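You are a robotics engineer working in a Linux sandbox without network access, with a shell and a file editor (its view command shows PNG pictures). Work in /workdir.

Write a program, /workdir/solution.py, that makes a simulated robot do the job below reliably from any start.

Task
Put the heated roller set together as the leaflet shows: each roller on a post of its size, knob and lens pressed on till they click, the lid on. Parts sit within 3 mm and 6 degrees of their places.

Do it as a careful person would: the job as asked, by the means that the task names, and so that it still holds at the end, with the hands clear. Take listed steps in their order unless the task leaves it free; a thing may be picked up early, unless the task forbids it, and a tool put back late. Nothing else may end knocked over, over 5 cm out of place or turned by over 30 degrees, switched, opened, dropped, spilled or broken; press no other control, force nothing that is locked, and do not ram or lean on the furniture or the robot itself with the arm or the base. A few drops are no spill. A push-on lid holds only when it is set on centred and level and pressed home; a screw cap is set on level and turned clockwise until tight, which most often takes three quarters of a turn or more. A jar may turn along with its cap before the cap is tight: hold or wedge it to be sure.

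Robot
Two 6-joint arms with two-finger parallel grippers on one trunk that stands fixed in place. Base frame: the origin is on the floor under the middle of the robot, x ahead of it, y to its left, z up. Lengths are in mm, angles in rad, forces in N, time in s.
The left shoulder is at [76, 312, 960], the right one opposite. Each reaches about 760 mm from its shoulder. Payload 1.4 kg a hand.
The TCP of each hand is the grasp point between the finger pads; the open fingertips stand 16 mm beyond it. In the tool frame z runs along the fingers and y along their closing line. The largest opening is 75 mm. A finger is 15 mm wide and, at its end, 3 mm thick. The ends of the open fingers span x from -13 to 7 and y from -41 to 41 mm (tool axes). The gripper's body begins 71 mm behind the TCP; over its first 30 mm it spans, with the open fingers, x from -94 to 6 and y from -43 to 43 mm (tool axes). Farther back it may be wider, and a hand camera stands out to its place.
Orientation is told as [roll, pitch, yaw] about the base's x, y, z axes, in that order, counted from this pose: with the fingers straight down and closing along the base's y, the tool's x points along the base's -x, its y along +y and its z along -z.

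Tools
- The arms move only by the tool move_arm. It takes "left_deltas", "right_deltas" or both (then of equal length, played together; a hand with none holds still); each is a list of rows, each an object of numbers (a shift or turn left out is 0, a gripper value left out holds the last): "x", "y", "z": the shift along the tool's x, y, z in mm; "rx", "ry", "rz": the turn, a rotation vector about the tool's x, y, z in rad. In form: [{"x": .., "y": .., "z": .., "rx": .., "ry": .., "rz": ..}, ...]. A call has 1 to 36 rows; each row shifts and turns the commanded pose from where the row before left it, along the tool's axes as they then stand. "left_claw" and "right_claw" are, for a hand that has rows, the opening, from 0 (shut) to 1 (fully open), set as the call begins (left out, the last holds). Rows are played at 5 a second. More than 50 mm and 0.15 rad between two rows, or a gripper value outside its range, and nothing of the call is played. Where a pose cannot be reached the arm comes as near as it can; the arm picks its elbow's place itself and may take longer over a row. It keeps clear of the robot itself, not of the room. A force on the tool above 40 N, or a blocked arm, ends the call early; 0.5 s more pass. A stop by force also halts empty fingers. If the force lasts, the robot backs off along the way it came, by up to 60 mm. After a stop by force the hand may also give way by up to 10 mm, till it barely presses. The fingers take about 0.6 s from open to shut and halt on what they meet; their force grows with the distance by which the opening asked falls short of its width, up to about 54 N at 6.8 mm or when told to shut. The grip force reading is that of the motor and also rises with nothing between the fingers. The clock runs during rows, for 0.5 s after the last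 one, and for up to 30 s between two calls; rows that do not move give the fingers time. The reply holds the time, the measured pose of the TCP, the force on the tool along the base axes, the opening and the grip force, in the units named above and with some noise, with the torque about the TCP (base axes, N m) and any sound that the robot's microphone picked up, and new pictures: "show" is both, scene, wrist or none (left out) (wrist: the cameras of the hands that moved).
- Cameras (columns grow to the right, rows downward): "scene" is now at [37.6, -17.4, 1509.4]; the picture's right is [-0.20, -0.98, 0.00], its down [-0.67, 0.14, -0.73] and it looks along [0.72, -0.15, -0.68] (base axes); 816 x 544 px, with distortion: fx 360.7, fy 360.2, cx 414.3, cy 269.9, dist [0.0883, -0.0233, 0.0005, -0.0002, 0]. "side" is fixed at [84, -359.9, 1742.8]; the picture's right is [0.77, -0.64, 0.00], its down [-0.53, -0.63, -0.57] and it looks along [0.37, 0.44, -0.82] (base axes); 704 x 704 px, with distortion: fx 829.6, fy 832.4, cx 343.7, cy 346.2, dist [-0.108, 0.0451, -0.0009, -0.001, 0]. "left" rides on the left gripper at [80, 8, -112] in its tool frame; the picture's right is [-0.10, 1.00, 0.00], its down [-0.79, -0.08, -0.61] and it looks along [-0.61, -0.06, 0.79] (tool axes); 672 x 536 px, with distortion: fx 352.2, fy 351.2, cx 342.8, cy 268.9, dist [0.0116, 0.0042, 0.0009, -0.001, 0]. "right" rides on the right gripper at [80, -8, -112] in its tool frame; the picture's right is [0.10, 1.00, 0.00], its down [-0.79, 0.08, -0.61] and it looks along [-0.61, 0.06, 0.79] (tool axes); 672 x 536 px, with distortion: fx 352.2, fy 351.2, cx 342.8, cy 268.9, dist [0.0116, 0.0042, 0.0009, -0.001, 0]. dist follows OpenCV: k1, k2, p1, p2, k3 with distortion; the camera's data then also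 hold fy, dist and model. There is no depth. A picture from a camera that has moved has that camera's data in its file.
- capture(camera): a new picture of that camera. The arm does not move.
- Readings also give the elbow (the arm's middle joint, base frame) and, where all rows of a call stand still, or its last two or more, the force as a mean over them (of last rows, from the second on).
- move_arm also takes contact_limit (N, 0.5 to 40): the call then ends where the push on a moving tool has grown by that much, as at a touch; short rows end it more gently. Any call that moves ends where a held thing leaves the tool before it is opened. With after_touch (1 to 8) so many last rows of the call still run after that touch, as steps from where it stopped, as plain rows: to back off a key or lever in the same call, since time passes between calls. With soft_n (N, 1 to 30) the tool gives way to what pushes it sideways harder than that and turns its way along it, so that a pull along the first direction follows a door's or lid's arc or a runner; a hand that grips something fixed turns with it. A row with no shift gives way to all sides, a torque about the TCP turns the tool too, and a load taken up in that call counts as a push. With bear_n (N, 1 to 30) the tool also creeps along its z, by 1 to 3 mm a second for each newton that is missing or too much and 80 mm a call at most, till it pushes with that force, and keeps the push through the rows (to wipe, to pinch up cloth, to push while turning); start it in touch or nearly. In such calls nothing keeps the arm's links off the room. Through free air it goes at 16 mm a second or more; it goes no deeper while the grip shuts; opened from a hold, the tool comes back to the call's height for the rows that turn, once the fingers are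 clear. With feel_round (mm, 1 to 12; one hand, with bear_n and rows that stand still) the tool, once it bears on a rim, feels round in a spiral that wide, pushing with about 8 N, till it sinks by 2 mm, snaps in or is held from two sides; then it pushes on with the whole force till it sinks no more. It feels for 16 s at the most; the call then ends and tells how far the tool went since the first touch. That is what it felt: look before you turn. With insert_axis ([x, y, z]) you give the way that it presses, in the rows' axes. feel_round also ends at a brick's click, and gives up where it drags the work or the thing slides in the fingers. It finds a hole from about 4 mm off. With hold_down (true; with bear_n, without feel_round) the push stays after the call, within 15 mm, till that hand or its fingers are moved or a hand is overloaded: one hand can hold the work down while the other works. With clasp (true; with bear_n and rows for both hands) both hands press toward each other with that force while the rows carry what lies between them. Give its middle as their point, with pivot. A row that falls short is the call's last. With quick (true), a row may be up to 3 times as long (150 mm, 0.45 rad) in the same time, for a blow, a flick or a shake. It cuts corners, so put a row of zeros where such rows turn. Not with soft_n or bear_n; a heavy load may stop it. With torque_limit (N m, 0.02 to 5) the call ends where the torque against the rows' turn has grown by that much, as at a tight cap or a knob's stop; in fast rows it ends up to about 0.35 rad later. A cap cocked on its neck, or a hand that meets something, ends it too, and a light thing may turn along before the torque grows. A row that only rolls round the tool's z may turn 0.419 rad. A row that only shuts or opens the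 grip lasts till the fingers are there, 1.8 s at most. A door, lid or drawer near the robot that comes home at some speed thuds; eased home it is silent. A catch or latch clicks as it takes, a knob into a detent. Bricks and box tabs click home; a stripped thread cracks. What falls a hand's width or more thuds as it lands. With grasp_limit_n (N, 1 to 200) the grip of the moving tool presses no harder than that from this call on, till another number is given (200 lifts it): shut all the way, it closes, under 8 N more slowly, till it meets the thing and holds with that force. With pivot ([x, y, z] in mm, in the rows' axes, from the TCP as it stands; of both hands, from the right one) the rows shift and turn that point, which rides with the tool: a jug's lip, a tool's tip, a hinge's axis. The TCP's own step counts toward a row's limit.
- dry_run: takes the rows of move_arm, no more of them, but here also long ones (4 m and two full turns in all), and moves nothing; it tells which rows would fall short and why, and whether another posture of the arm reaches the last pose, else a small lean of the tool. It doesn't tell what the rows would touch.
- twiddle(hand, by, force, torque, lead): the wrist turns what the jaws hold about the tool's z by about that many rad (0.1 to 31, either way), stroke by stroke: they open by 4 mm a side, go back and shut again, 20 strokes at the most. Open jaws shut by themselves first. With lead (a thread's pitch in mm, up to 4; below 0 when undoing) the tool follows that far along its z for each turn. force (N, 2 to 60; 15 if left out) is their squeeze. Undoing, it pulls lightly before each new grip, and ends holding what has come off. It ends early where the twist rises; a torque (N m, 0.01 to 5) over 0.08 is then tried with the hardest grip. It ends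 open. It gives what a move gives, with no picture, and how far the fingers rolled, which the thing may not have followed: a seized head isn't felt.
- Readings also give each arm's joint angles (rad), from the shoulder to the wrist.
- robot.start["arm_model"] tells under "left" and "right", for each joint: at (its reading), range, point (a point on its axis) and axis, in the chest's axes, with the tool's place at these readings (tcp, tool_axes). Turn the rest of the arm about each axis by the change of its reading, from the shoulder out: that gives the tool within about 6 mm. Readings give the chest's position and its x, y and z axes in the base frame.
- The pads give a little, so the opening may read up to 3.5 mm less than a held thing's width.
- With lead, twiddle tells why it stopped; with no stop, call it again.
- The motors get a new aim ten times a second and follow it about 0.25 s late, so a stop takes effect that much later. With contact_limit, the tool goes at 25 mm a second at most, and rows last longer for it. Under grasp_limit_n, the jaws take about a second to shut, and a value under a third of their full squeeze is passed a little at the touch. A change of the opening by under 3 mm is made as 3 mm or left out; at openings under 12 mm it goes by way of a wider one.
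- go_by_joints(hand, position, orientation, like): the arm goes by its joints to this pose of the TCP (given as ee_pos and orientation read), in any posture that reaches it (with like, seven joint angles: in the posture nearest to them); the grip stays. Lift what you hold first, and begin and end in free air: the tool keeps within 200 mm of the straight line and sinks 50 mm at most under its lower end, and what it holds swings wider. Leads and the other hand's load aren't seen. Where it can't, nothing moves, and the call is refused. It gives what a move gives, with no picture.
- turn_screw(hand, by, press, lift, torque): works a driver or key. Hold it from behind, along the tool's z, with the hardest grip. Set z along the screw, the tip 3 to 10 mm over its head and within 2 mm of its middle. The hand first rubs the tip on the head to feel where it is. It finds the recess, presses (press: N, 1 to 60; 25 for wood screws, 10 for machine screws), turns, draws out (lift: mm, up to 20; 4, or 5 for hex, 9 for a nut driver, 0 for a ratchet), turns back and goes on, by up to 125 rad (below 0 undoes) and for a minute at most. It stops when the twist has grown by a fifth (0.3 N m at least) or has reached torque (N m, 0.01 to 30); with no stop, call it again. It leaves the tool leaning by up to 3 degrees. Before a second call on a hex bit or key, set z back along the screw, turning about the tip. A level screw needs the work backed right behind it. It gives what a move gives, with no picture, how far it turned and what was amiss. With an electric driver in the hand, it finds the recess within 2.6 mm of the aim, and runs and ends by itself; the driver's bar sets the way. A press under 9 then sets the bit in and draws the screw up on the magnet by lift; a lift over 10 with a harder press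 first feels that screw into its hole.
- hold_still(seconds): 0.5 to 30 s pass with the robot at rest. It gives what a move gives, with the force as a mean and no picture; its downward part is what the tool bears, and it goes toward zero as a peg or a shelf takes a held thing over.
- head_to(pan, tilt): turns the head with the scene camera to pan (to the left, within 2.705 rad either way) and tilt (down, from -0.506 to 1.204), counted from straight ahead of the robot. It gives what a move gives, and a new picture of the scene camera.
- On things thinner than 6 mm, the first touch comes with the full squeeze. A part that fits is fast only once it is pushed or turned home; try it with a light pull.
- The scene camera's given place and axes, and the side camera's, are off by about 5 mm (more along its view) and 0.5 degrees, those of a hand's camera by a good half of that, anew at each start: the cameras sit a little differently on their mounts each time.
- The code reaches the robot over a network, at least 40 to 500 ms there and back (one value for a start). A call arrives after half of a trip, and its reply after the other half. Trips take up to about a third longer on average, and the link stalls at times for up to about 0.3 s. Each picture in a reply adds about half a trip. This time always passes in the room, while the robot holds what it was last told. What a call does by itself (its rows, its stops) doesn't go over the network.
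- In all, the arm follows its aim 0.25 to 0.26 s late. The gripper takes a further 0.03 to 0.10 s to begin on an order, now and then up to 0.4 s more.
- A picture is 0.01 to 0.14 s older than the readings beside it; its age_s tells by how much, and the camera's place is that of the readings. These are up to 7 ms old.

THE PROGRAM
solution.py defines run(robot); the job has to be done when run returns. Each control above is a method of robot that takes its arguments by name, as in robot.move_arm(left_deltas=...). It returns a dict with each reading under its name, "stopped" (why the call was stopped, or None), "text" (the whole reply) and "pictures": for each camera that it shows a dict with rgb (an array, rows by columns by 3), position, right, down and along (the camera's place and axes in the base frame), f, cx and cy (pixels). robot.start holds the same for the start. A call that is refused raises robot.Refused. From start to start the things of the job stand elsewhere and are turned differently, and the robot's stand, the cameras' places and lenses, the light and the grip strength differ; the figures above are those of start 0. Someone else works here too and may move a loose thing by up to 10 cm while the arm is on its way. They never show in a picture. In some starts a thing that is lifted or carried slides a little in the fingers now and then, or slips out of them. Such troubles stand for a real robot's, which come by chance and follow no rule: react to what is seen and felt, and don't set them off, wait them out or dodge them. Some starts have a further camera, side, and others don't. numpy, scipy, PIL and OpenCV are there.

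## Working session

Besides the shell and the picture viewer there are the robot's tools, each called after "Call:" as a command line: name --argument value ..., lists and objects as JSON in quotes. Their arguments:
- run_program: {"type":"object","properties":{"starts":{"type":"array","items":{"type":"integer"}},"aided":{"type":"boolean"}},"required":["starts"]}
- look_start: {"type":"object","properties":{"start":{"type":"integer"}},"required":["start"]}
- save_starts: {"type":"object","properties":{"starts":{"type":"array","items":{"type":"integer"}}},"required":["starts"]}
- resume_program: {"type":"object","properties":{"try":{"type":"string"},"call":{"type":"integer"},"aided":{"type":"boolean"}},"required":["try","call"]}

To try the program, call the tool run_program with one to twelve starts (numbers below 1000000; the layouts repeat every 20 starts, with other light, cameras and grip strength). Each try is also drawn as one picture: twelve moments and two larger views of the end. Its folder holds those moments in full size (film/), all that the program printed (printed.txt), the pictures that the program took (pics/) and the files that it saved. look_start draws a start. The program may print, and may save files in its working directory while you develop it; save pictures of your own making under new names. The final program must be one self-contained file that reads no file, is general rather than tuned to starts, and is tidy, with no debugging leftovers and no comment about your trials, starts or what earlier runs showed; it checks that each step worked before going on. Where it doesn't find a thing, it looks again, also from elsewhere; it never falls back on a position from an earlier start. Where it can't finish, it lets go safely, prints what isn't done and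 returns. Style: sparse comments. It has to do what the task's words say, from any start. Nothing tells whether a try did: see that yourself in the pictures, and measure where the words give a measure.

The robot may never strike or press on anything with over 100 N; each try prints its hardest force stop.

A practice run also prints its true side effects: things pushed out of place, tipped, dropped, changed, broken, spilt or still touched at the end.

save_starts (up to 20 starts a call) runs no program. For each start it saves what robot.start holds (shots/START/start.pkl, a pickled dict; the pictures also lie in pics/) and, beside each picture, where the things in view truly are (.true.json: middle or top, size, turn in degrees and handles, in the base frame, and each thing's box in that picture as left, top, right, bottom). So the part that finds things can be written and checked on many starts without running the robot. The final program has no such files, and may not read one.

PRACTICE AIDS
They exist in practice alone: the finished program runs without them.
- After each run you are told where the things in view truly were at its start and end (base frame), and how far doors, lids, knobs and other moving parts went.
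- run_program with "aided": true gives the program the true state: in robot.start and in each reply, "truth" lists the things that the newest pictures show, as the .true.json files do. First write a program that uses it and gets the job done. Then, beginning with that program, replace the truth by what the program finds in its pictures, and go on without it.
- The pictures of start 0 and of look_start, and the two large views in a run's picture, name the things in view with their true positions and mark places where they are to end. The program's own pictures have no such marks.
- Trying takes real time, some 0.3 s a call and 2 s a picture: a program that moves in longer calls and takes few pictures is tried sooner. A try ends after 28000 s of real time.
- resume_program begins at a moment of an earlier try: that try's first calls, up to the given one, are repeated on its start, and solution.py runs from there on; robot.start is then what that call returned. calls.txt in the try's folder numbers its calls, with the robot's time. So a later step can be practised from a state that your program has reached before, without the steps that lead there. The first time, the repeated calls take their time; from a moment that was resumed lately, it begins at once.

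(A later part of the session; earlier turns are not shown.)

Call:
run_program --starts '[1,2,4,5,6,7]' --aided true

```text
start 1: the program ran to its end; ended at 534 s after 255 calls; force stops 0; side effects: none; picture: runs/012_start1/film.png
truly, at the start (base frame, mm): large roller middle [503.0, 257.0, 779.0], turned 180.0 degrees; large roller middle [503.0, 187.0, 779.0], turned 180.0 degrees; medium roller middle [503.0, 119.0, 779.0], turned 180.0 degrees; medium roller middle [503.0, 55.0, 779.0], turned 180.0 degrees; small roller middle [503.0, -45.0, 779.0], turned 180.0 degrees; small roller middle [503.0, -103.0, 779.0], turned 180.0 degrees; pin cup middle [503.0, -197.0, 774.0], turned 180.0 degrees; roller lid middle [661.0, -110.0, 793.0], turned -90.0 degrees; heat knob middle [553.0, -140.0, 757.0], turned 180.0 degrees; lamp lens middle [563.0, -200.0, 758.0], turned 180.0 degrees; green work board middle [575.0, 25.0, 744.0], turned -90.0 degrees; roller heater middle [638.0, 160.0, 791.0], turned -90.0 degrees
truly, at the end (base frame, mm): large roller middle [624.0, 227.0, 815.0], turned 178.0 degrees; large roller middle [684.0, 228.0, 815.0], turned -172.0 degrees; medium roller middle [684.0, 178.0, 815.0], turned -158.0 degrees; medium roller middle [625.0, 178.0, 815.0], turned -153.0 degrees; small roller middle [684.0, 134.0, 815.0], turned -146.0 degrees; small roller middle [625.0, 134.0, 815.0], turned -144.0 degrees; pin cup middle [655.0, 89.0, 810.0], turned 179.0 degrees; roller lid middle [661.0, -110.0, 793.0], turned -90.0 degrees; heat knob middle [553.0, -140.0, 757.0], turned 180.0 degrees; lamp lens middle [574.0, 235.0, 795.0], turned -129.0 degrees
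Trying again: the lens is not in the grip.
Trying again: the lens is not in the grip.
Trying again: the lens is not in the grip.
Trying again: the lens is not in the grip.
Stopped: the lens could not be put in its place.
Not done: lens, knob, lid.
calls 255 clock 534.0 real 910 cpu 103

start 2: the program ran to its end; ended at 1150 s after 446 calls; force stops 0; side effects: none; picture: runs/012_start2/film.png
truly, at the start (base frame, mm): large roller middle [503.0, 257.0, 779.0], turned 180.0 degrees; large roller middle [503.0, 187.0, 779.0], turned 180.0 degrees; medium roller middle [503.0, 119.0, 779.0], turned 180.0 degrees; medium roller middle [503.0, 55.0, 779.0], turned 180.0 degrees; small roller middle [503.0, -45.0, 779.0], turned 180.0 degrees; small roller middle [503.0, -103.0, 779.0], turned 180.0 degrees; pin cup middle [503.0, -197.0, 774.0], turned 180.0 degrees; roller lid middle [661.0, -110.0, 793.0], turned -90.0 degrees; heat knob middle [553.0, -140.0, 757.0], turned 180.0 degrees; lamp lens middle [563.0, -200.0, 758.0], turned 180.0 degrees; hair towel middle [576.0, 576.0, 763.0], its own corners [[556.0, 567.0, 745.0], [682.0, 479.0, 748.0], [667.0, 660.0, 745.0], [465.0, 712.0, 745.0]], 33% lying open
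truly, at the end (base frame, mm): large roller middle [624.0, 227.0, 815.0], turned -136.0 degrees; large roller middle [684.0, 227.0, 815.0], turned -170.0 degrees; medium roller middle [624.0, 178.0, 815.0], turned -149.0 degrees; medium roller middle [685.0, 178.0, 815.0], turned -151.0 degrees; small roller middle [684.0, 133.0, 816.0], turned -146.0 degrees; small roller middle [624.0, 134.0, 815.0], turned -135.0 degrees; pin cup middle [654.0, 90.0, 810.0], turned 178.0 degrees; roller lid middle [613.0, 59.0, 840.0], turned -112.0 degrees; heat knob middle [573.0, 100.0, 793.0], turned -160.0 degrees; lamp lens middle [574.0, 235.0, 794.0], turned -131.0 degrees; hair towel middle [576.0, 576.0, 763.0], its own corners [[556.0, 567.0, 745.0], [682.0, 479.0, 748.0], [667.0, 660.0, 745.0], [465.0, 712.0, 745.0]], 33% lying open; roller heater middle [639.0, 160.0, 791.0], turned -90.0 degrees
Trying again: the large roller is not where it was.
Trying again: the left hand could not be lined up.
Trying again: the lid is not where it was.
Trying again: the lid was not found.
Trying again: the lid was not found.
Trying again: the lid was not found.
Stopped: the lid could not be put in its place.
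Not done: lid.
calls 446 clock 1149.8 real 1696 cpu 257

start 4: the program ran to its end; ended at 867 s after 379 calls; force stops 0; side effects: none; picture: runs/012_start4/film.png
truly, at the start (base frame, mm): large roller middle [503.0, 257.0, 779.0], turned 180.0 degrees; large roller middle [503.0, 187.0, 779.0], turned 180.0 degrees; medium roller middle [503.0, 119.0, 779.0], turned 180.0 degrees; medium roller middle [503.0, 55.0, 779.0], turned 180.0 degrees; small roller middle [503.0, -45.0, 779.0], turned 180.0 degrees; small roller middle [503.0, -103.0, 779.0], turned 180.0 degrees; pin cup middle [503.0, -197.0, 774.0], turned 180.0 degrees; roller lid middle [661.0, -110.0, 793.0], turned -90.0 degrees; heat knob middle [553.0, -140.0, 757.0], turned 180.0 degrees; lamp lens middle [563.0, -200.0, 758.0], turned 180.0 degrees; hair towel middle [576.0, 576.0, 763.0], its own corners [[556.0, 567.0, 745.0], [682.0, 479.0, 748.0], [667.0, 660.0, 745.0], [465.0, 712.0, 745.0]], 33% lying open
truly, at the end (base frame, mm): large roller middle [685.0, 228.0, 815.0], turned -178.0 degrees; large roller middle [625.0, 228.0, 815.0], turned 174.0 degrees; medium roller middle [624.0, 178.0, 815.0], turned -160.0 degrees; medium roller middle [685.0, 177.0, 815.0], turned -153.0 degrees; small roller middle [685.0, 134.0, 815.0], turned -149.0 degrees; small roller middle [624.0, 133.0, 816.0], turned -134.0 degrees; pin cup middle [655.0, 89.0, 810.0], turned -147.0 degrees; roller lid middle [588.0, 163.0, 836.0], turned -103.0 degrees; heat knob middle [573.0, 100.0, 793.0], turned -160.0 degrees; lamp lens middle [573.0, 235.0, 794.0], turned -126.0 degrees
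Trying again: the left hand could not be lined up.
Trying again: no hand can take the lid to its place.
Trying again: no hand can take the lid to its place.
Trying again: no hand can take the lid to its place.
Trying again: no hand can take the lid to its place.
Stopped: the lid could not be put in its place.
Not done: lid.
calls 379 clock 867.1 real 1410 cpu 153

start 5: the program ran to its end; ended at 770 s after 305 calls; force stops 0; side effects: none; picture: runs/012_start5/film.png
truly, at the start (base frame, mm): large roller middle [503.0, 257.0, 779.0], turned 180.0 degrees; large roller middle [503.0, 187.0, 779.0], turned 180.0 degrees; medium roller middle [503.0, 119.0, 779.0], turned 180.0 degrees; medium roller middle [503.0, 55.0, 779.0], turned 180.0 degrees; small roller middle [503.0, -45.0, 779.0], turned 180.0 degrees; small roller middle [503.0, -103.0, 779.0], turned 180.0 degrees; pin cup middle [503.0, -197.0, 774.0], turned 180.0 degrees; roller lid middle [661.0, -110.0, 793.0], turned -90.0 degrees; heat knob middle [553.0, -140.0, 757.0], turned 180.0 degrees; lamp lens middle [563.0, -200.0, 758.0], turned 180.0 degrees; roller heater middle [638.0, 160.0, 791.0], turned -90.0 degrees; green work board middle [575.0, 25.0, 744.0], turned -90.0 degrees
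truly, at the end (base frame, mm): large roller middle [686.0, 227.0, 815.0], turned 180.0 degrees; large roller middle [625.0, 227.0, 815.0], turned -173.0 degrees; medium roller middle [625.0, 178.0, 815.0], turned -160.0 degrees; medium roller middle [685.0, 178.0, 815.0], turned -152.0 degrees; small roller middle [685.0, 133.0, 815.0], turned -147.0 degrees; small roller middle [624.0, 134.0, 815.0], turned -143.0 degrees; pin cup middle [655.0, 90.0, 810.0], turned 178.0 degrees; roller lid middle [661.0, -110.0, 793.0], turned -90.0 degrees; heat knob middle [553.0, -140.0, 757.0], turned 180.0 degrees; lamp lens middle [574.0, 235.0, 795.0], turned -115.0 degrees; hair towel middle [576.0, 576.0, 763.0], its own corners [[556.0, 567.0, 745.0], [682.0, 479.0, 748.0], [667.0, 660.0, 745.0], [465.0, 712.0, 745.0]], 33% lying open
Trying again: the large roller is not where it was.
Trying again: the lens is not in the grip.
Trying again: the lens is not in the grip.
Stopped: the lens could not be put in its place.
Not done: lens, knob, lid.
calls 305 clock 770.1 real 1315 cpu 116

start 6: the program ran to its end; ended at 690 s after 286 calls; force stops 0; side effects: none; picture: runs/012_start6/film.png
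truly, at the start (base frame, mm): large roller middle [503.0, 257.0, 779.0], turned 180.0 degrees; large roller middle [503.0, 187.0, 779.0], turned 180.0 degrees; medium roller middle [503.0, 119.0, 779.0], turned 180.0 degrees; medium roller middle [503.0, 55.0, 779.0], turned 180.0 degrees; small roller middle [503.0, -45.0, 779.0], turned 180.0 degrees; small roller middle [503.0, -103.0, 779.0], turned 180.0 degrees; pin cup middle [503.0, -197.0, 774.0], turned 180.0 degrees; roller lid middle [661.0, -110.0, 793.0], turned -90.0 degrees; heat knob middle [553.0, -140.0, 757.0], turned 180.0 degrees; lamp lens middle [563.0, -200.0, 758.0], turned 180.0 degrees; hair towel middle [576.0, 576.0, 763.0], its own corners [[556.0, 567.0, 745.0], [682.0, 479.0, 748.0], [667.0, 660.0, 745.0], [465.0, 712.0, 745.0]], 33% lying open
truly, at the end (base frame, mm): large roller middle [625.0, 228.0, 815.0], turned 180.0 degrees; large roller middle [685.0, 228.0, 815.0], turned -170.0 degrees; medium roller middle [685.0, 178.0, 815.0], turned -157.0 degrees; medium roller middle [625.0, 178.0, 815.0], turned -152.0 degrees; small roller middle [624.0, 134.0, 815.0], turned -148.0 degrees; small roller middle [685.0, 134.0, 815.0], turned -133.0 degrees; pin cup middle [654.0, 90.0, 810.0], turned -160.0 degrees; roller lid middle [661.0, -110.0, 793.0], turned -90.0 degrees; heat knob middle [553.0, -140.0, 757.0], turned 180.0 degrees; lamp lens middle [574.0, 235.0, 795.0], turned -132.0 degrees
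Trying again: the lens is not where it was.
Trying again: the lens is not in the grip.
Trying again: the lens is not in the grip.
Stopped: the lens could not be put in its place.
Not done: lens, knob, lid.
calls 286 clock 690.0 real 1145 cpu 113

start 7: the program ran to its end; ended at 693 s after 292 calls; force stops 0; side effects: none; picture: runs/012_start7/film.png
truly, at the start (base frame, mm): large roller middle [503.0, 257.0, 779.0], turned 180.0 degrees; large roller middle [503.0, 187.0, 779.0], turned 180.0 degrees; medium roller middle [503.0, 119.0, 779.0], turned 180.0 degrees; medium roller middle [503.0, 55.0, 779.0], turned 180.0 degrees; small roller middle [503.0, -45.0, 779.0], turned 180.0 degrees; small roller middle [503.0, -103.0, 779.0], turned 180.0 degrees; pin cup middle [503.0, -197.0, 774.0], turned 180.0 degrees; roller lid middle [661.0, -110.0, 793.0], turned -90.0 degrees; heat knob middle [553.0, -140.0, 757.0], turned 180.0 degrees; lamp lens middle [563.0, -200.0, 758.0], turned 180.0 degrees; hair towel middle [576.0, 576.0, 763.0], its own corners [[556.0, 567.0, 745.0], [682.0, 479.0, 748.0], [667.0, 660.0, 745.0], [465.0, 712.0, 745.0]], 33% lying open
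truly, at the end (base frame, mm): large roller middle [624.0, 229.0, 815.0], turned 179.0 degrees; large roller middle [685.0, 228.0, 815.0], turned -171.0 degrees; medium roller middle [624.0, 178.0, 815.0], turned -159.0 degrees; medium roller middle [684.0, 178.0, 815.0], turned -151.0 degrees; small roller middle [684.0, 134.0, 815.0], turned -147.0 degrees; small roller middle [624.0, 134.0, 815.0], turned -134.0 degrees; pin cup middle [655.0, 90.0, 810.0], turned 178.0 degrees; roller lid middle [642.0, -71.0, 793.0], turned -89.0 degrees; heat knob middle [553.0, -140.0, 757.0], turned 180.0 degrees; lamp lens middle [573.0, 235.0, 795.0], turned -134.0 degrees; hair towel middle [576.0, 576.0, 763.0], its own corners [[556.0, 567.0, 745.0], [682.0, 479.0, 748.0], [667.0, 660.0, 745.0], [465.0, 712.0, 745.0]], 33% lying open
Trying again: the lens is not where it was.
Trying again: the lens is not in the grip.
Trying again: the lens is not in the grip.
Stopped: the lens could not be put in its place.
Not done: lens, knob, lid.
calls 292 clock 693.2 real 1201 cpu 124
```

```bash
cd /workdir; ls; wc -l src/*.py; ls runs | tail -20
```

```text
__pycache__
dev
pics
runs
shots
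solution.py
src
start0
v
  100 src/a_base.py
  151 src/b_arm.py
  133 src/c_shapes.py
  162 src/d_view.py
  148 src/e_world.py
  240 src/f_bench.py
  177 src/g_moves.py
  229 src/h_job.py
   54 src/z_dev.py
 1394 total
002_start1
003_start1
004_start1
005_start1
005_start3
006_start3
007_start3
008_start1
008_start3
009_start3
010_start0
011_start0
011_start3
012_start1
012_start2
012_start4
012_start5
012_start6
012_start7
```

```bash
cd /workdir; cat src/a_base.py src/b_arm.py src/c_shapes.py
```

```text
"""Puts the heated roller set together in the leaflet's order. Lengths in mm, angles in rad."""
import itertools
import re

import cv2
import numpy as np
from scipy.spatial import ConvexHull
from scipy.spatial.transform import Rotation

DEG = np.pi / 180
UP = np.array([0., 0., 1.])


class Trouble(Exception):
    """A step didn't work."""


def vec(*values):
    return np.array(values, float)


def norm(v):
    return float(np.linalg.norm(v))


def unit(v):
    return v / (np.linalg.norm(v, axis=-1, keepdims=True) + 1e-12)


def ramp(x, zero, one):
    return np.clip((x - zero) / (one - zero), 0, 1)


def turn(rotvec):
    return cv2.Rodrigues(np.asarray(rotvec, float))[0]


def rotvec(R):
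    return Rotation.from_matrix(R).as_rotvec()


def swing(a, b):
    """The least rotation that takes direction a to b."""
    axis = np.cross(a, b)
    return turn(unit(axis) * np.arctan2(norm(axis), a @ b))


def pose(t=(0, 0, 0), R=np.eye(3)):
    T = np.eye(4)
    T[:3, :3], T[:3, 3] = R, t
    return T


def upright(t, yaw=0.):
    return pose(t, turn(UP * yaw))


def inv(T):
    return pose(-T[:3, :3].T @ T[:3, 3], T[:3, :3].T)


def place(T, points):
    return points @ T[:3, :3].T + T[:3, 3]


def shifted(T, d):
    return pose(T[:3, 3] + d, T[:3, :3])


def between(A, B, s):
    w = rotvec(A[:3, :3].T @ B[:3, :3])
    return pose(A[:3, 3] + s * (B[:3, 3] - A[:3, 3]), A[:3, :3] @ turn(s * w))


def apart(A, B):
    return norm(A[:3, 3] - B[:3, 3]), norm(rotvec(A[:3, :3].T @ B[:3, :3]))


def adjoint(T):
    """Carries a small shift and turn from the frame T into the frame that T is given in."""
    A = np.zeros((6, 6))
    A[:3, :3] = A[3:, 3:] = T[:3, :3]
    A[:3, 3:] = np.cross(T[:3, 3], T[:3, :3].T).T
    return A


def heading(T):
    return np.arctan2(T[1, 0], T[0, 0])


def half_turn(angle):
    """The angle, brought within a quarter turn of zero by half turns."""
    return (angle + np.pi / 2) % np.pi - np.pi / 2


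def tool_axes(lean, azimuth, roll=0.):
    """Fingers down, then leaning away from the robot towards the azimuth."""
    return Rotation.from_euler('xyz', [roll, -lean, azimuth]).as_matrix() @ np.diag([-1., 1, -1])


class Arm:
    """Moves one arm in terms of its readings, and makes up for the friction in its joints."""
    JOINTS = [0, 1, 3, 4, 5, 6]
    STIFFNESS = vec(80, 80, 80, 15, 10, 10)
    GRAIN = vec(1, 1, 1.5, 2, 2, 3) * 1e-3
    # How far each joint trails its command while it runs down and up.
    TRAIL = np.array([[-4, -26, -18, -12, -10, -8], [4, 27, 4, 14, 11, 8]]) * 1e-3

    def __init__(self, robot, side):
        self.robot, self.side = robot, side
        start = robot.start
        model = start['arm_model'][side]
        chest = pose(start['chest position'], np.array(start['chest axes']).T)
        self.zero = np.array(model['at'])[self.JOINTS]
        self.range = np.array(model['range'])[self.JOINTS]
        self.pivots = place(chest, np.array(model['point'])[self.JOINTS])
        self.axes = unit(np.array(model['axis'])[self.JOINTS] @ chest[:3, :3].T)
        self.rest = chest @ pose(model['tcp'], Rotation.from_matrix(np.array(model['tool_axes']).T).as_matrix())
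        self.trail = self.TRAIL.copy()
        self.snapped = False
        self.read(start)
        self.command = self.reading

    def forward(self, q):
        T, points, axes = np.eye(4), [], []
        for point, axis, angle in zip(self.pivots, self.axes, q - self.zero):
            points.append(place(T, point))
            axes.append(T[:3, :3] @ axis)
            R = turn(axis * angle)
            T = T @ pose(point - R @ point, R)
        T = T @ self.rest
        return T, np.vstack([np.cross(axes, T[:3, 3] - points).T, np.transpose(axes)])

    def inverse(self, goal, q):
        """Joint angles for a pose, and by how much they miss it."""
        scale = vec(1, 1, 1, 200, 200, 200)
        for _ in range(25):
            T, J = self.forward(q)
            miss = scale * np.r_[goal[:3, 3] - T[:3, 3], rotvec(goal[:3, :3] @ T[:3, :3].T)]
            if norm(miss) < .02:
                break
            J = J * scale[:, None]
            step = np.linalg.solve(J.T @ J + 30 * np.eye(6), J.T @ miss)
            q = np.clip(q + step * min(1, .4 / abs(step).max()), *self.range.T)
        return q, norm(miss)

    def bend(self, goal):
        """How far the elbow is bent at a pose; zero if that is out of reach or a joint is near its end."""
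        q, miss = self.inverse(goal, vec(0, .7, 1.2, .5, 1.57, 0))
        room = np.minimum(q - self.range[:, 0], self.range[:, 1] - q)
        return q[2] * (miss < .5 and q[2] > .6 and room.min() > .1)

    def bearing(self, point):
        return np.arctan2(*(point - self.pivots[1])[1::-1])

    def read(self, reply):
        get = lambda name: np.array(reply[f'{self.side}_{name}'], float)
        roll, pitch, yaw = get('orientation')
        self.reading = pose(get('ee_pos'), tool_axes(-pitch, yaw, roll))
        self.q = self.inverse(self.reading, get('joint angles')[self.JOINTS])[0]
        self.force = get('mean force' if f'{self.side}_mean force' in reply else 'force')
        self.opening = float(get('opening'))

    def play(self, commands, rest=0, **options):
        rows = []
        for goal in commands:
            first = self.command
            far, angle = apart(first, goal)
            count = int(max(far / 45, angle / .14)) + 1
            for k in range(count):
                T = between(first, goal, (k + 1) / count)
                step = inv(self.command) @ T
                rows.append(dict(zip(('x', 'y', 'z', 'rx', 'ry', 'rz'), [*step[:3, 3], *rotvec(step[:3, :3])])))
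                self.command = T
        rows += [{'x': 0.}] * rest
        while True:
            reply = self.robot.move_arm(**{self.side + '_deltas': rows[:36]}, **options)
            rows = rows[36:]
            self.read(reply)
            for sound in re.findall('snap|click|pop', str(reply.get('heard'))):
                self.snapped = sound != 'pop'
            if reply['stopped']:
                self.command = self.reading
            if reply['stopped'] or not rows:
                return reply

    def lead(self):
        return self.inverse(self.command, self.q)[0] - self.q

    def move(self, *goals, step=22., learn=True, **options):
        """Straight from goal to goal. Each joint's command leads it by its trail."""
        first, path = self.reading, []
        for goal in goals:
            far, angle = apart(first, goal)
            count = int(max(far / step, angle * 300 / step)) + 1
            path += [between(first, goal, (k + 1) / count) for k in range(count)]
            first = goal
        q = before = turning = self.q
        lead, way, commands = self.lead(), np.zeros(6), []
        for T in path:
            q = self.inverse(T, q)[0]
            going = abs(q - turning) > self.GRAIN
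            way = np.where(going, np.sign(q - turning), way)
            turning = np.where(going, q, turning)
            lead = np.where(way > 0, self.trail[1], np.where(way < 0, self.trail[0], lead))
            commands.append(self.forward(q + lead)[0])
        if self.play(commands, 2, **options)['stopped']:
            raise Trouble(f'the {self.side} arm was stopped')
        if learn:
            self.learn(way, before)

    def learn(self, way, before):
        lead = self.lead()
        for j in np.flatnonzero(way):
            end = int(way[j] > 0)
            if abs(self.q[j] - before[j]) > .002:
                self.trail[end, j] += .5 * (lead[j] - self.trail[end, j])
            else:
                self.trail[end, j] += .002 * way[j]
        self.trail = np.clip(self.trail, self.TRAIL - .02, self.TRAIL + .02)

    def nudge(self, point, shift, twist=None):
        """Shifts a point that rides with the tool by a little: up or down with the shoulder, sideways with
        the wrist, whose short levers make the finest steps. A twist is about the vertical."""
        before, J = self.q, self.forward(self.q)[1]
        J = np.vstack([J[:3] + np.cross(J[3:].T, point - self.reading[:3, 3]).T, 100 * J[5]])
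        rows, joints = [0, 1], [3, 4]
        for row, joint, wanted in ((2, 1, shift[2]), (3, 5, twist is not None)):
            if wanted:
                rows, joints = rows + [row], joints + [joint]
        J, change = J[np.ix_(rows, joints)], np.zeros(6)
        change[joints] = np.linalg.solve(J.T @ J + 300 * np.eye(len(rows)), J.T @ np.r_[shift, 100 * (twist or 0)][rows])
        way = np.sign(change) * (abs(change) > .0015)
        lead = np.where(way > 0, self.trail[1], np.where(way < 0, self.trail[0], self.lead()))
        self.play([self.forward(before + change * abs(way) + lead)[0]], 2)
        self.learn(way, before)

    def bear(self, force):
        """Sets the commands so far below where the arm stands that it pushes down with this force."""
        lead = -self.forward(self.q)[1][2] * force / 1000 / self.STIFFNESS
        goal = self.forward(self.q + lead + self.trail.mean(0))[0]
        count = int(apart(self.command, goal)[0] / 8) + 1
        self.play([between(self.command, goal, (k + 1) / count) for k in range(count)], 2)

    def claw(self, opening):
        return {self.side + '_claw': float(np.clip(opening / 75, 0, 1))}

    def grip(self, opening):
        self.play([], 6, **self.claw(opening))


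class Solid:
    """A convex piece of a thing. Its colour tells how its outline shows in a picture."""

    def __init__(self, corners, colour=None):
        self.corners, self.colour = np.array(corners, float), colour
        hull = ConvexHull(self.corners)
        self.planes = np.unique(hull.equations.round(4), axis=0)
        face, corner = np.nonzero(hull.neighbors > np.arange(len(hull.neighbors))[:, None])
        sides = hull.equations[np.c_[face, hull.neighbors[face, corner]]]
        ends = hull.simplices[face[:, None], (corner[:, None] + [1, 2]) % 3]
        sharp = (sides[:, 0, :3] * sides[:, 1, :3]).sum(1) < .9999
        self.sides, self.edges = sides[sharp], self.corners[ends[sharp]]
        self.middle = (self.corners.min(0) + self.corners.max(0)) / 2
        self.radius = np.linalg.norm(self.corners - self.middle, axis=1).max()

    def outline(self, eye, step):
        """Points on the outline as seen from the eye, their tangents and their ways out."""
        facing = self.sides[..., :3] @ eye + self.sides[..., 3] > 0
        rim = facing[:, 0] != facing[:, 1]
        first, along = self.edges[rim, 0], self.edges[rim, 1] - self.edges[rim, 0]
        length = np.linalg.norm(along, axis=1)
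        run = np.cumsum(length)
        marks = np.arange(step / 2, length.sum(), step)
        k = np.searchsorted(run, marks)
        points = first[k] + along[k] * (1 - (run[k] - marks) / length[k])[:, None]
        return points, unit(along[k]), unit(points - self.middle)

    def hides(self, points, eye, margin):
        ray = points - eye
        share = np.clip(ray @ (self.middle - eye) / (ray * ray).sum(1), 0, 1)
        near = np.linalg.norm(eye + share[:, None] * ray - self.middle, axis=1) < self.radius + 2
        start = self.planes[:, :3] @ eye + self.planes[:, 3] - margin[near, None]
        slope = ray[near] @ self.planes[:, :3].T + 1e-12
        meet = -start / slope
        enter = np.where(slope < 0, meet, 0).max(1, initial=0)
        leave = np.where(slope > 0, meet, 1).min(1, initial=1)
        near[near] = (leave > enter) & (enter > 0)
        return near

    def gap(self, points):
        return (points @ self.planes[:, :3].T + self.planes[:, 3]).max(1)

    def skin(self, step):
        """Points all over the surface."""
        axes = [np.linspace(a, b, int((b - a) / step) + 2) for a, b in zip(self.corners.min(0), self.corners.max(0))]
        grid = np.stack(np.meshgrid(*axes), -1).reshape(-1, 3)
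        gap = self.gap(grid)
        ridges = [np.linspace(a, b, int(norm(b - a) / step) + 2) for a, b in self.edges]
        return np.unique(np.vstack([grid[(gap < .1) & (gap > -step / 2)], *ridges]).round(1), axis=0)


def lathe(profile, colour=None, at=(0, 0, 0), sides=32):
    angles = np.arange(sides) * 2 * np.pi / sides
    return Solid([vec(r * np.cos(a), r * np.sin(a), z) + at for r, z in profile for a in angles], colour)


def drum(radius, low, high, colour=None, at=(0, 0, 0)):
    return lathe([(radius, low), (radius, high)], colour, at)


def block(xs, ys, zs, colour=None, bevel=0., sunk=False):
    """A box with rounded edges; if sunk, those of its foot are sharp."""
    inner = [(a + bevel, b - bevel) for a, b in (sorted(xs), sorted(ys), (zs[0] - sunk * bevel, zs[1]))]
    ways = unit(vec(*itertools.product((0, 1), repeat=3))[1:]) * bevel
    corners = [vec(inner[0][i], inner[1][j], inner[2][k]) + way * (2 * vec(i, j, k) - 1)
               for i, j, k in itertools.product((0, 1), repeat=3) for way in ways]
    return Solid(np.maximum(corners, (-np.inf, -np.inf, zs[0])), colour)


# The set's measures. A thing's origin is the middle of its foot; the heater's x points away from its panel.
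DECK, POST, RIM = 35.7, 49.8, 7.
SIZES = {  # colour; radius of flange, body, cap mark, post and ring mark; the posts' y
    'large': ('purple', 19.05, 18.15, 11.3, 11., 16.9, 68.),
    'medium': ('pink', 15.55, 14.7, 9.2, 8., 13.4, 18.),
    'small': ('teal', 12.5, 11.65, 7.3, 5.1, 10.3, -26.)}
POST_ROWS = (46., -14.)
SOCKET, SHAFT, CUP_RING, LID_SEAT = vec(-65, 75, DECK), vec(-65, -60, DECK), vec(16, -70, DECK), vec(16, 0, DECK)


def heater_shape():
    solids = [block((-84, 84), (-110, 110), (0, DECK), None, 5), drum(10.4, 0, 5.8, 'black', SOCKET),
              lathe([(2.9, 0), (2.9, 7.3), (1.9, 9.8)], 'dark', SHAFT), drum(22.9, 0, 8.7, None, CUP_RING),
              drum(23.2, 8.9, 9, 'bright', CUP_RING), drum(20.7, 8.9, 9, 'hollow', CUP_RING)]
    for colour, _, _, _, post, mark, y in SIZES.values():
        for x in POST_ROWS:
            solids += [drum(mark, 0, .1, colour, (x, y, DECK)),
                       lathe([(post, 0), (post, POST - 4.1), (post - 3, POST)], 'any', (x, y, DECK))]
    for way in (-1, 1):
        for xs, ys in ((way * vec(59.9, 62.2), (-105.2, 105.2)), (vec(-62.2, 62.2), way * vec(102.9, 105.2))):
            solids += [block(LID_SEAT[0] + xs, ys, DECK + vec(0, RIM - .1)),
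                       block(LID_SEAT[0] + xs, ys, DECK + vec(RIM - .1, RIM), 'bright')]
    return solids


def roller_shape(size):
    colour, flange, body, mark = SIZES[size][:4]
    return [drum(body, 4.2, 57.6, colour), drum(mark, 62.7, 62.8, colour), drum(flange, 0, 4.2, 'white'),
            lathe([(flange, 57.6), (flange, 61), (flange - 1.7, 62.7)], 'white')]


def cup_shape():
    return [lathe([(17.2, 0), (19, 2.6), (19, 45)], 'yellow'), drum(12, 45, 53)]


def knob_shape():
    return [lathe([(12.7, 0), (12.7, 16.1), (10.9, 17.9)], 'violet')]


def lens_shape():
    return [lathe([(6.8, 0), (6.8, 13.4), (6, 16.2), (4.1, 18.3), (1.5, 19.4)], 'red')]


def lid_shape():
    return [block((-56.6, 56.6), (-99.7, 99.7), (0, 71.8), 'tint', 3.5, True),
            block((-7.9, 7.9), (-34.6, 34.6), (71.8, 89.5), 'dark', 2.5)]


def finger_shape(side):
    """In tool axes, from the inner face."""
    cuts = [[(x, side * y, z) for x in (7, far) for y in (0, thick)]
            for z, far, thick in ((16, -4, 2.8), (-15.5, -32, 8.2), (-53, -62, 24.5))]
    return [Solid(cuts[0] + cuts[1], 'dark'), Solid(cuts[1] + cuts[2]), block((-70, 8), (0, side * 32), (-80, -53))]


def palm_shape():
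    return [block((-94, 8), (-45, 45), (-101, -56)), block((-94, 15), (-45, 45), (-200, -101))]


def camera_shape(x, y, z):
    return [block((x - 12, x + 24), (y - 15, y + 15), (z - 26, z + 10), None, 12),
            block((15, x), (y - 7, y + 7), (z - 18, z))]
```

```bash
cd /workdir; cat src/d_view.py src/e_world.py
```

```text
HUES = {  # hue, half its width, and the saturations between which it comes to count
    'purple': (260, 28, .2, .3), 'pink': (338, 17, .2, .3), 'teal': (177, 16, .3, .42), 'yellow': (43, 9, .52, .64),
    'red': (2, 16, .55, .7), 'violet': (262, 55, .07, .13)}
LIGHTER = {'dark': -1, 'hollow': -1, 'bright': 1}
FAINT = ['any', 'bright', 'hollow']


def member(rgb, colour):
    """How much each white-balanced pixel is of this colour, from 0 to 1."""
    hsv = cv2.cvtColor(np.ascontiguousarray(rgb, np.float32).reshape(1, -1, 3), cv2.COLOR_RGB2HSV)
    hue, sat, value = hsv[0].T.reshape(3, *rgb.shape[:-1])
    if colour == 'tint':
        return ramp(rgb @ np.float32([.35, -1, .65]) / (rgb.mean(-1) + .03), -.2, .2)
    if colour == 'white':
        return ramp(sat, .27, .15) * ramp(value, .3, .45)
    if colour == 'black':
        return ramp(value, .42, .3) * ramp(sat, .3, .2)
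    middle, width, pale, full = HUES[colour]
    off = abs((hue - middle + 180) % 360 - 180)
    return ramp(off, width * 1.25, width * .75) * ramp(sat, pale, full) * ramp(value, .06, .12)


def camera_pose(picture):
    U, _, V = np.linalg.svd(np.array([picture['right'], picture['down'], picture['along']], float).T)
    return pose(picture['position'], U @ V)


class View:
    """A picture, with the frame of the camera that took it."""

    def __init__(self, picture, camera):
        self.camera = camera
        self.focal = vec(picture['f'], picture.get('fy', picture['f']))
        self.centre = vec(picture['cx'], picture['cy'])
        self.dist = vec(*picture.get('dist', [0] * 5))
        rgb = picture['rgb']
        self.size = vec(*rgb.shape[1::-1])
        small = cv2.resize(rgb, None, fx=.25, fy=.25, interpolation=cv2.INTER_AREA).reshape(-1, 3) + np.float32(1)
        low, high = small.min(1), small.max(1)
        grey = (low > .62 * high) & (high < 250)
        white = np.median(small[grey & (low >= np.percentile(low[grey], 88))], 0)
        camera.casts.append(white / white[1])
        white = np.median(camera.casts, 0) * max(white[1], 150)
        self.image = cv2.GaussianBlur((rgb / white).astype(np.float32), (0, 0), .7)
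        self.maps = {}

    def project(self, points):
        local = place(inv(self.camera.pose), points)
        x, y = np.moveaxis(local[..., :2] / np.maximum(local[..., 2:], 1), -1, 0)
        r = np.minimum(x * x + y * y, 2)
        k1, k2, p1, p2, k3 = self.dist
        gain = 1 + r * (k1 + r * (k2 + r * k3))
        bent = [x * gain + 2 * p1 * x * y + p2 * (r + 2 * x * x), y * gain + 2 * p2 * x * y + p1 * (r + 2 * y * y)]
        return np.stack(bent, -1) * self.focal + self.centre

    def rays(self, pixels):
        flat = ((pixels - self.centre) / self.focal).reshape(-1, 1, 2)
        flat = cv2.undistortPoints(flat, np.eye(3), self.dist)[:, 0]
        return np.c_[flat, np.ones(len(flat))] @ self.camera.pose[:3, :3].T

    def shows(self, pixels, border=5):
        return ((pixels > border) & (pixels < self.size - border - 1)).all(-1)

    def share(self, colour):
        if colour not in self.maps:
            self.maps[colour] = member(self.image, colour).astype(np.float32)
        return self.maps[colour]

    def blobs(self, colour, least=6):
        """The rays to the patches of a colour, the largest first."""
        mask = cv2.morphologyEx(np.uint8(self.share(colour) > .5), cv2.MORPH_OPEN, np.ones((2, 2)))
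        _, _, stats, middles = cv2.connectedComponentsWithStats(mask)
        order = [k for k in 1 + np.argsort(-stats[1:, 4]) if stats[k, 4] >= least][:12]
        return self.rays(middles[order] - .5) if order else np.zeros((0, 3))

    def sample(self, image, pixels):
        return cv2.remap(image, pixels.astype(np.float32), None, cv2.INTER_LINEAR)

    def likeness(self, edges, moves, depth):
        """For each move of the edges: how far their colours then lie inside them and not outside."""
        points = np.einsum('mij,nj->mni', moves[:, :3, :3], edges.points) + moves[:, None, :3, 3]
        pixels = self.project(points)
        across = edges.normals * np.maximum(depth * edges.scale, 1.3)[:, None]
        total = np.zeros(len(moves))
        for colour in set(edges.colours):
            these, share = edges.colours == colour, self.share(colour)
            inside = self.sample(share, pixels[:, these] - across[these])
            outside = self.sample(share, pixels[:, these] + across[these])
            total += (inside * (1 - outside)).sum(1)
        return total

    def seek(self, edges, reach):
        """Searches across each edge for the step that its colour makes; gives its offset and its weight."""
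        steps = np.arange(-np.ceil(reach.max()) - 3, np.ceil(reach.max()) + 3.1, .5)
        pixels = edges.pixels[:, None] + steps[:, None] * edges.normals[:, None]
        aside = 1.2 * edges.normals[:, None, ::-1] * [1, -1]
        line = sum(self.sample(self.image, pixels + k * aside) for k in (-1, 0, 1)) / 3
        slope = np.linalg.norm(line[:, 2:] - line[:, :-2], axis=2)
        inside, outside, steps = line[:, 1:-9], line[:, 9:-1], steps[5:-5]
        before, here, after = slope[:, 3:-5], slope[:, 4:-4], slope[:, 5:-3]
        light_in, light_out = inside.mean(2), outside.mean(2)
        contrast = here / (light_in + light_out + .15)
        score = (here >= before) * (here > after) * (contrast > .015) * contrast / (contrast + .05)
        score *= self.shows(pixels[:, 5:-5], 3) * (abs(steps) <= reach[:, None])
        for colour in set(edges.colours) - {'any'}:
            these = edges.colours == colour
            if colour in LIGHTER:
                score[these] *= ramp(LIGHTER[colour] * (light_in - light_out) / (light_in + light_out + .01), .01, .08)[these]
            else:
                score[these] *= ramp(member(inside[these], colour) - member(outside[these], colour), .05, .5)
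        best = (score * np.exp(-1.4 * (steps / reach[:, None]) ** 2)).argmax(1)
        at = np.arange(len(best)), best
        bend = np.minimum(before[at] - 2 * here[at] + after[at], -1e-6)
        return steps[best] + np.clip(.25 * (before[at] - after[at]) / bend, -.5, .5), score[at]


class Edges:
    """The points of some things' outlines that a view should show."""

    def __init__(self, view, things, others=(), spacing=4.):
        eye = view.camera.pose[:3, 3]
        poses = {thing: thing.pose for thing in (*things, *others)}
        rows, solids = [np.zeros((0, 11))], []
        for k, thing in enumerate(things):
            T = poses[thing]
            local = place(inv(T), eye)
            for solid in thing.solids:
                if solid.colour:
                    step = spacing * norm(solid.middle - local) / view.focal[0]
                    points, along, out = solid.outline(local, min(step, solid.radius / 3))
                    rows.append(np.c_[place(T, points), along @ T[:3, :3].T, out @ T[:3, :3].T,
                                      np.tile([k, len(solids)], (len(points), 1))])
                    solids.append(solid)
        rows = np.vstack(rows)
        self.whole = np.bincount(rows[:, 9].astype(int), minlength=len(things))
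        depth = place(inv(view.camera.pose), rows[:, :3])[:, 2]
        rows = rows[(depth > 25) & view.shows(view.project(rows[:, :3]))]
        for thing, T in poses.items():
            local, points = place(inv(T), eye), place(inv(T), rows[:, :3])
            own = rows[:, 9] == (things.index(thing) if thing in things else -1)
            margin, hidden = np.where(own, -.3, 1.), np.zeros(len(rows), bool)
            for solid in thing.solids:
                hidden |= solid.hides(points, local, margin)
            rows = rows[~hidden]
        self.points, self.owner = rows[:, :3], rows[:, 9].astype(int)
        self.solids = rows[:, 10].astype(int)
        self.colours = np.array([solid.colour for solid in solids], 'U6')[self.solids]
        self.pixels = view.project(self.points)
        self.scale = view.focal[0] / np.linalg.norm(self.points - eye, axis=1)
        normals = unit(view.project(self.points + .1 * rows[:, 3:6]) - self.pixels)[:, ::-1] * [1, -1]
        out = view.project(self.points + .1 * rows[:, 6:9]) - self.pixels
        self.normals = normals * np.sign((out * normals).sum(1))[:, None]

    def keep(self, these):
        for name in ('points', 'owner', 'solids', 'colours', 'pixels', 'scale', 'normals'):
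            setattr(self, name, getattr(self, name)[these])
        return self

    def tinted(self):
        return self.keep(np.isin(self.colours, [*HUES, 'tint']))


class Frame:
    """A pose T on a parent frame, or on a base that the robot reports; with solids it is a thing."""

    def __init__(self, world, parent=None, T=np.eye(4), doubt=0., solids=(), name=''):
        self.parent, self.T, self.solids, self.name = parent, T, solids, name
        self.base = np.eye(4)
        self.known = True
        self.casts = []
        self.slot = slice(len(world.cov), len(world.cov) + 6)
        world.frames.append(self)
        world.cov = np.pad(world.cov, (0, 6))
        world.loosen(self, doubt)

    @property
    def pose(self):
        return (self.parent.pose if self.parent else self.base) @ self.T

    @property
    def at(self):
        return self.pose[:3, 3]


def spread(shift, angle):
    """Standard deviations for a frame; each may be one number or three, and angles are in degrees."""
    return np.r_[np.ones(3) * shift, np.ones(3) * angle * DEG]


class World:
    """Keeps all frames in one Kalman filter and fits them to the outlines in pictures."""

    def __init__(self):
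        self.frames, self.cov = [], np.zeros((0, 0))
        self.seen = {}

    def things(self):
        return [frame for frame in self.frames if frame.solids and frame.known]

    def loosen(self, frame, doubt):
        self.cov[frame.slot, frame.slot] += np.eye(6) * np.square(doubt)

    def put(self, frame, parent, T, doubt):
        frame.parent, frame.T, frame.known = parent, T, True
        self.cov[frame.slot] = self.cov[:, frame.slot] = 0
        self.loosen(frame, doubt)

    def relative(self, frame, other):
        """How the filter's state moves a frame against another, in the first one's axes."""
        A = np.zeros((6, len(self.cov)))
        back = inv(frame.pose)
        for link, sign in ((frame, 1), (other, -1)):
            while link:
                A[:, link.slot] += sign * adjoint(back @ link.pose)
                link = link.parent
        return A

    def doubt(self, frame, other):
        A = self.relative(frame, other)
        return np.sqrt(np.maximum(np.diag(A @ self.cov @ A.T), 0))

    def attach(self, frame, parent):
        F = np.eye(len(self.cov))
        F[frame.slot] = self.relative(frame, parent)
        self.cov = F @ self.cov @ F.T
        frame.parent, frame.T = parent, inv(parent.pose if parent else np.eye(4)) @ frame.pose

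    def tell(self, frame, parent, T, doubt):
        """Takes in that a frame lies about at T on another."""
        error = inv(parent.pose @ T) @ frame.pose
        A = self.relative(frame, parent)
        gain = self.cov @ A.T @ np.linalg.inv(A @ self.cov @ A.T + np.diag(np.square(doubt)))
        self.step([each.T for each in self.frames], -gain @ np.r_[error[:3, 3], rotvec(error[:3, :3])])
        self.cov = self.cov - gain @ A @ self.cov

    def step(self, poses, change):
        for frame, T in zip(self.frames, poses):
            frame.T = T @ pose(change[frame.slot][:3], turn(change[frame.slot][3:]))

    def save(self):
        return [(frame.parent, frame.T, frame.known) for frame in self.frames], self.cov.copy()

    def restore(self, saved):
        for frame, state in zip(self.frames, saved[0]):
            frame.parent, frame.T, frame.known = state
        self.cov = saved[1].copy()

    def gradients(self, view, edges, things):
        """How far each edge moves across itself, in pixels, when its thing moves in its own axes."""
        camera = view.camera.pose
        local = place(inv(camera), edges.points)
        across = edges.normals * view.focal / local[:, 2:]
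        pull = np.c_[across, -(across * local[:, :2]).sum(1) / local[:, 2]] @ camera[:3, :3].T
        T = np.array([thing.pose for thing in things])[edges.owner]
        return np.hstack([np.einsum('ni,nij->nj', v, T[:, :3, :3])
                          for v in (pull, np.cross(edges.points - T[:, :3, 3], pull))])

    def fit(self, view, skip=()):
        """Draws the frames towards the picture, first by colour from afar and then by all edges."""
        things = [thing for thing in self.things() if thing not in skip]
        poses, change = [frame.T for frame in self.frames], np.zeros(len(self.cov))
        floor = np.diag(spread(.25, .2) ** 2)
        cov = self.cov
        for limit in (22, 13, 8, 5, 3, 2):
            edges = Edges(view, things, skip, 7 if limit > 3 else 4)
            if not len(edges.points):
                break
            links = [self.relative(thing, view.camera) for thing in things]
            J = self.gradients(view, edges, things)
            prior = np.array([A @ self.cov @ A.T for A in links])[edges.owner]
            reach = np.minimum(2 + 3.5 * np.sqrt(np.einsum('ni,nij,nj->n', J, prior, J)), limit)
            if limit > 5 and reach.max() < limit * .7:
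                continue
            offset, score = view.seek(edges, reach)
            score *= (score > .1) * (~np.isin(edges.colours, FAINT) | (reach < 5.5))
            A = np.vstack([links[k] for k in np.unique(edges.owner)])
            first = change
            for _ in range(4):
                H, pull = np.zeros((len(A), len(A))), np.zeros(len(A))
                for n, k in enumerate(np.unique(edges.owner)):
                    these, rows = edges.owner == k, slice(6 * n, 6 * n + 6)
                    miss = offset[these] - J[these] @ (links[k] @ (change - first))
                    weight = score[these] / (1 + (4 * miss / reach[these]) ** 2) / (reach[these] / 3) ** 2
                    own = J[these].T @ (J[these] * weight[:, None])
                    cap = np.linalg.inv(np.eye(6) + own @ floor)
                    H[rows, rows], pull[rows] = cap @ own, cap @ (J[these].T @ (weight * miss))
                gain = self.cov @ A.T @ np.linalg.inv(np.eye(len(A)) + H @ A @ self.cov @ A.T)
                change = gain @ (pull + H @ A @ change)
            self.step(poses, change)
            cov = self.cov - gain @ H @ A @ self.cov
        self.cov = (cov + cov.T) / 2
        self.seen = self.match(view, things, skip)

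    def match(self, view, things, others):
        """For each thing: how many of its telling edges are in view, and the share that is found in place."""
        edges = Edges(view, things, others)
        edges.keep(~np.isin(edges.colours, [*FAINT, 'white']))
        if not len(edges.points):
            return {}
        offset, score = view.seek(edges, np.full(len(edges.points), 2.5))
        found = (score > .1) & (abs(offset) < np.maximum(1.2, .5 * edges.scale))
        return {things[k]: ((edges.owner == k).sum(), found[edges.owner == k].mean()) for k in np.unique(edges.owner)}

    def missing(self):
        return [thing for thing, (count, share) in self.seen.items() if count >= 14 and share < .3]

    def found(self):
        return sum(count * share for count, share in self.seen.values())
```

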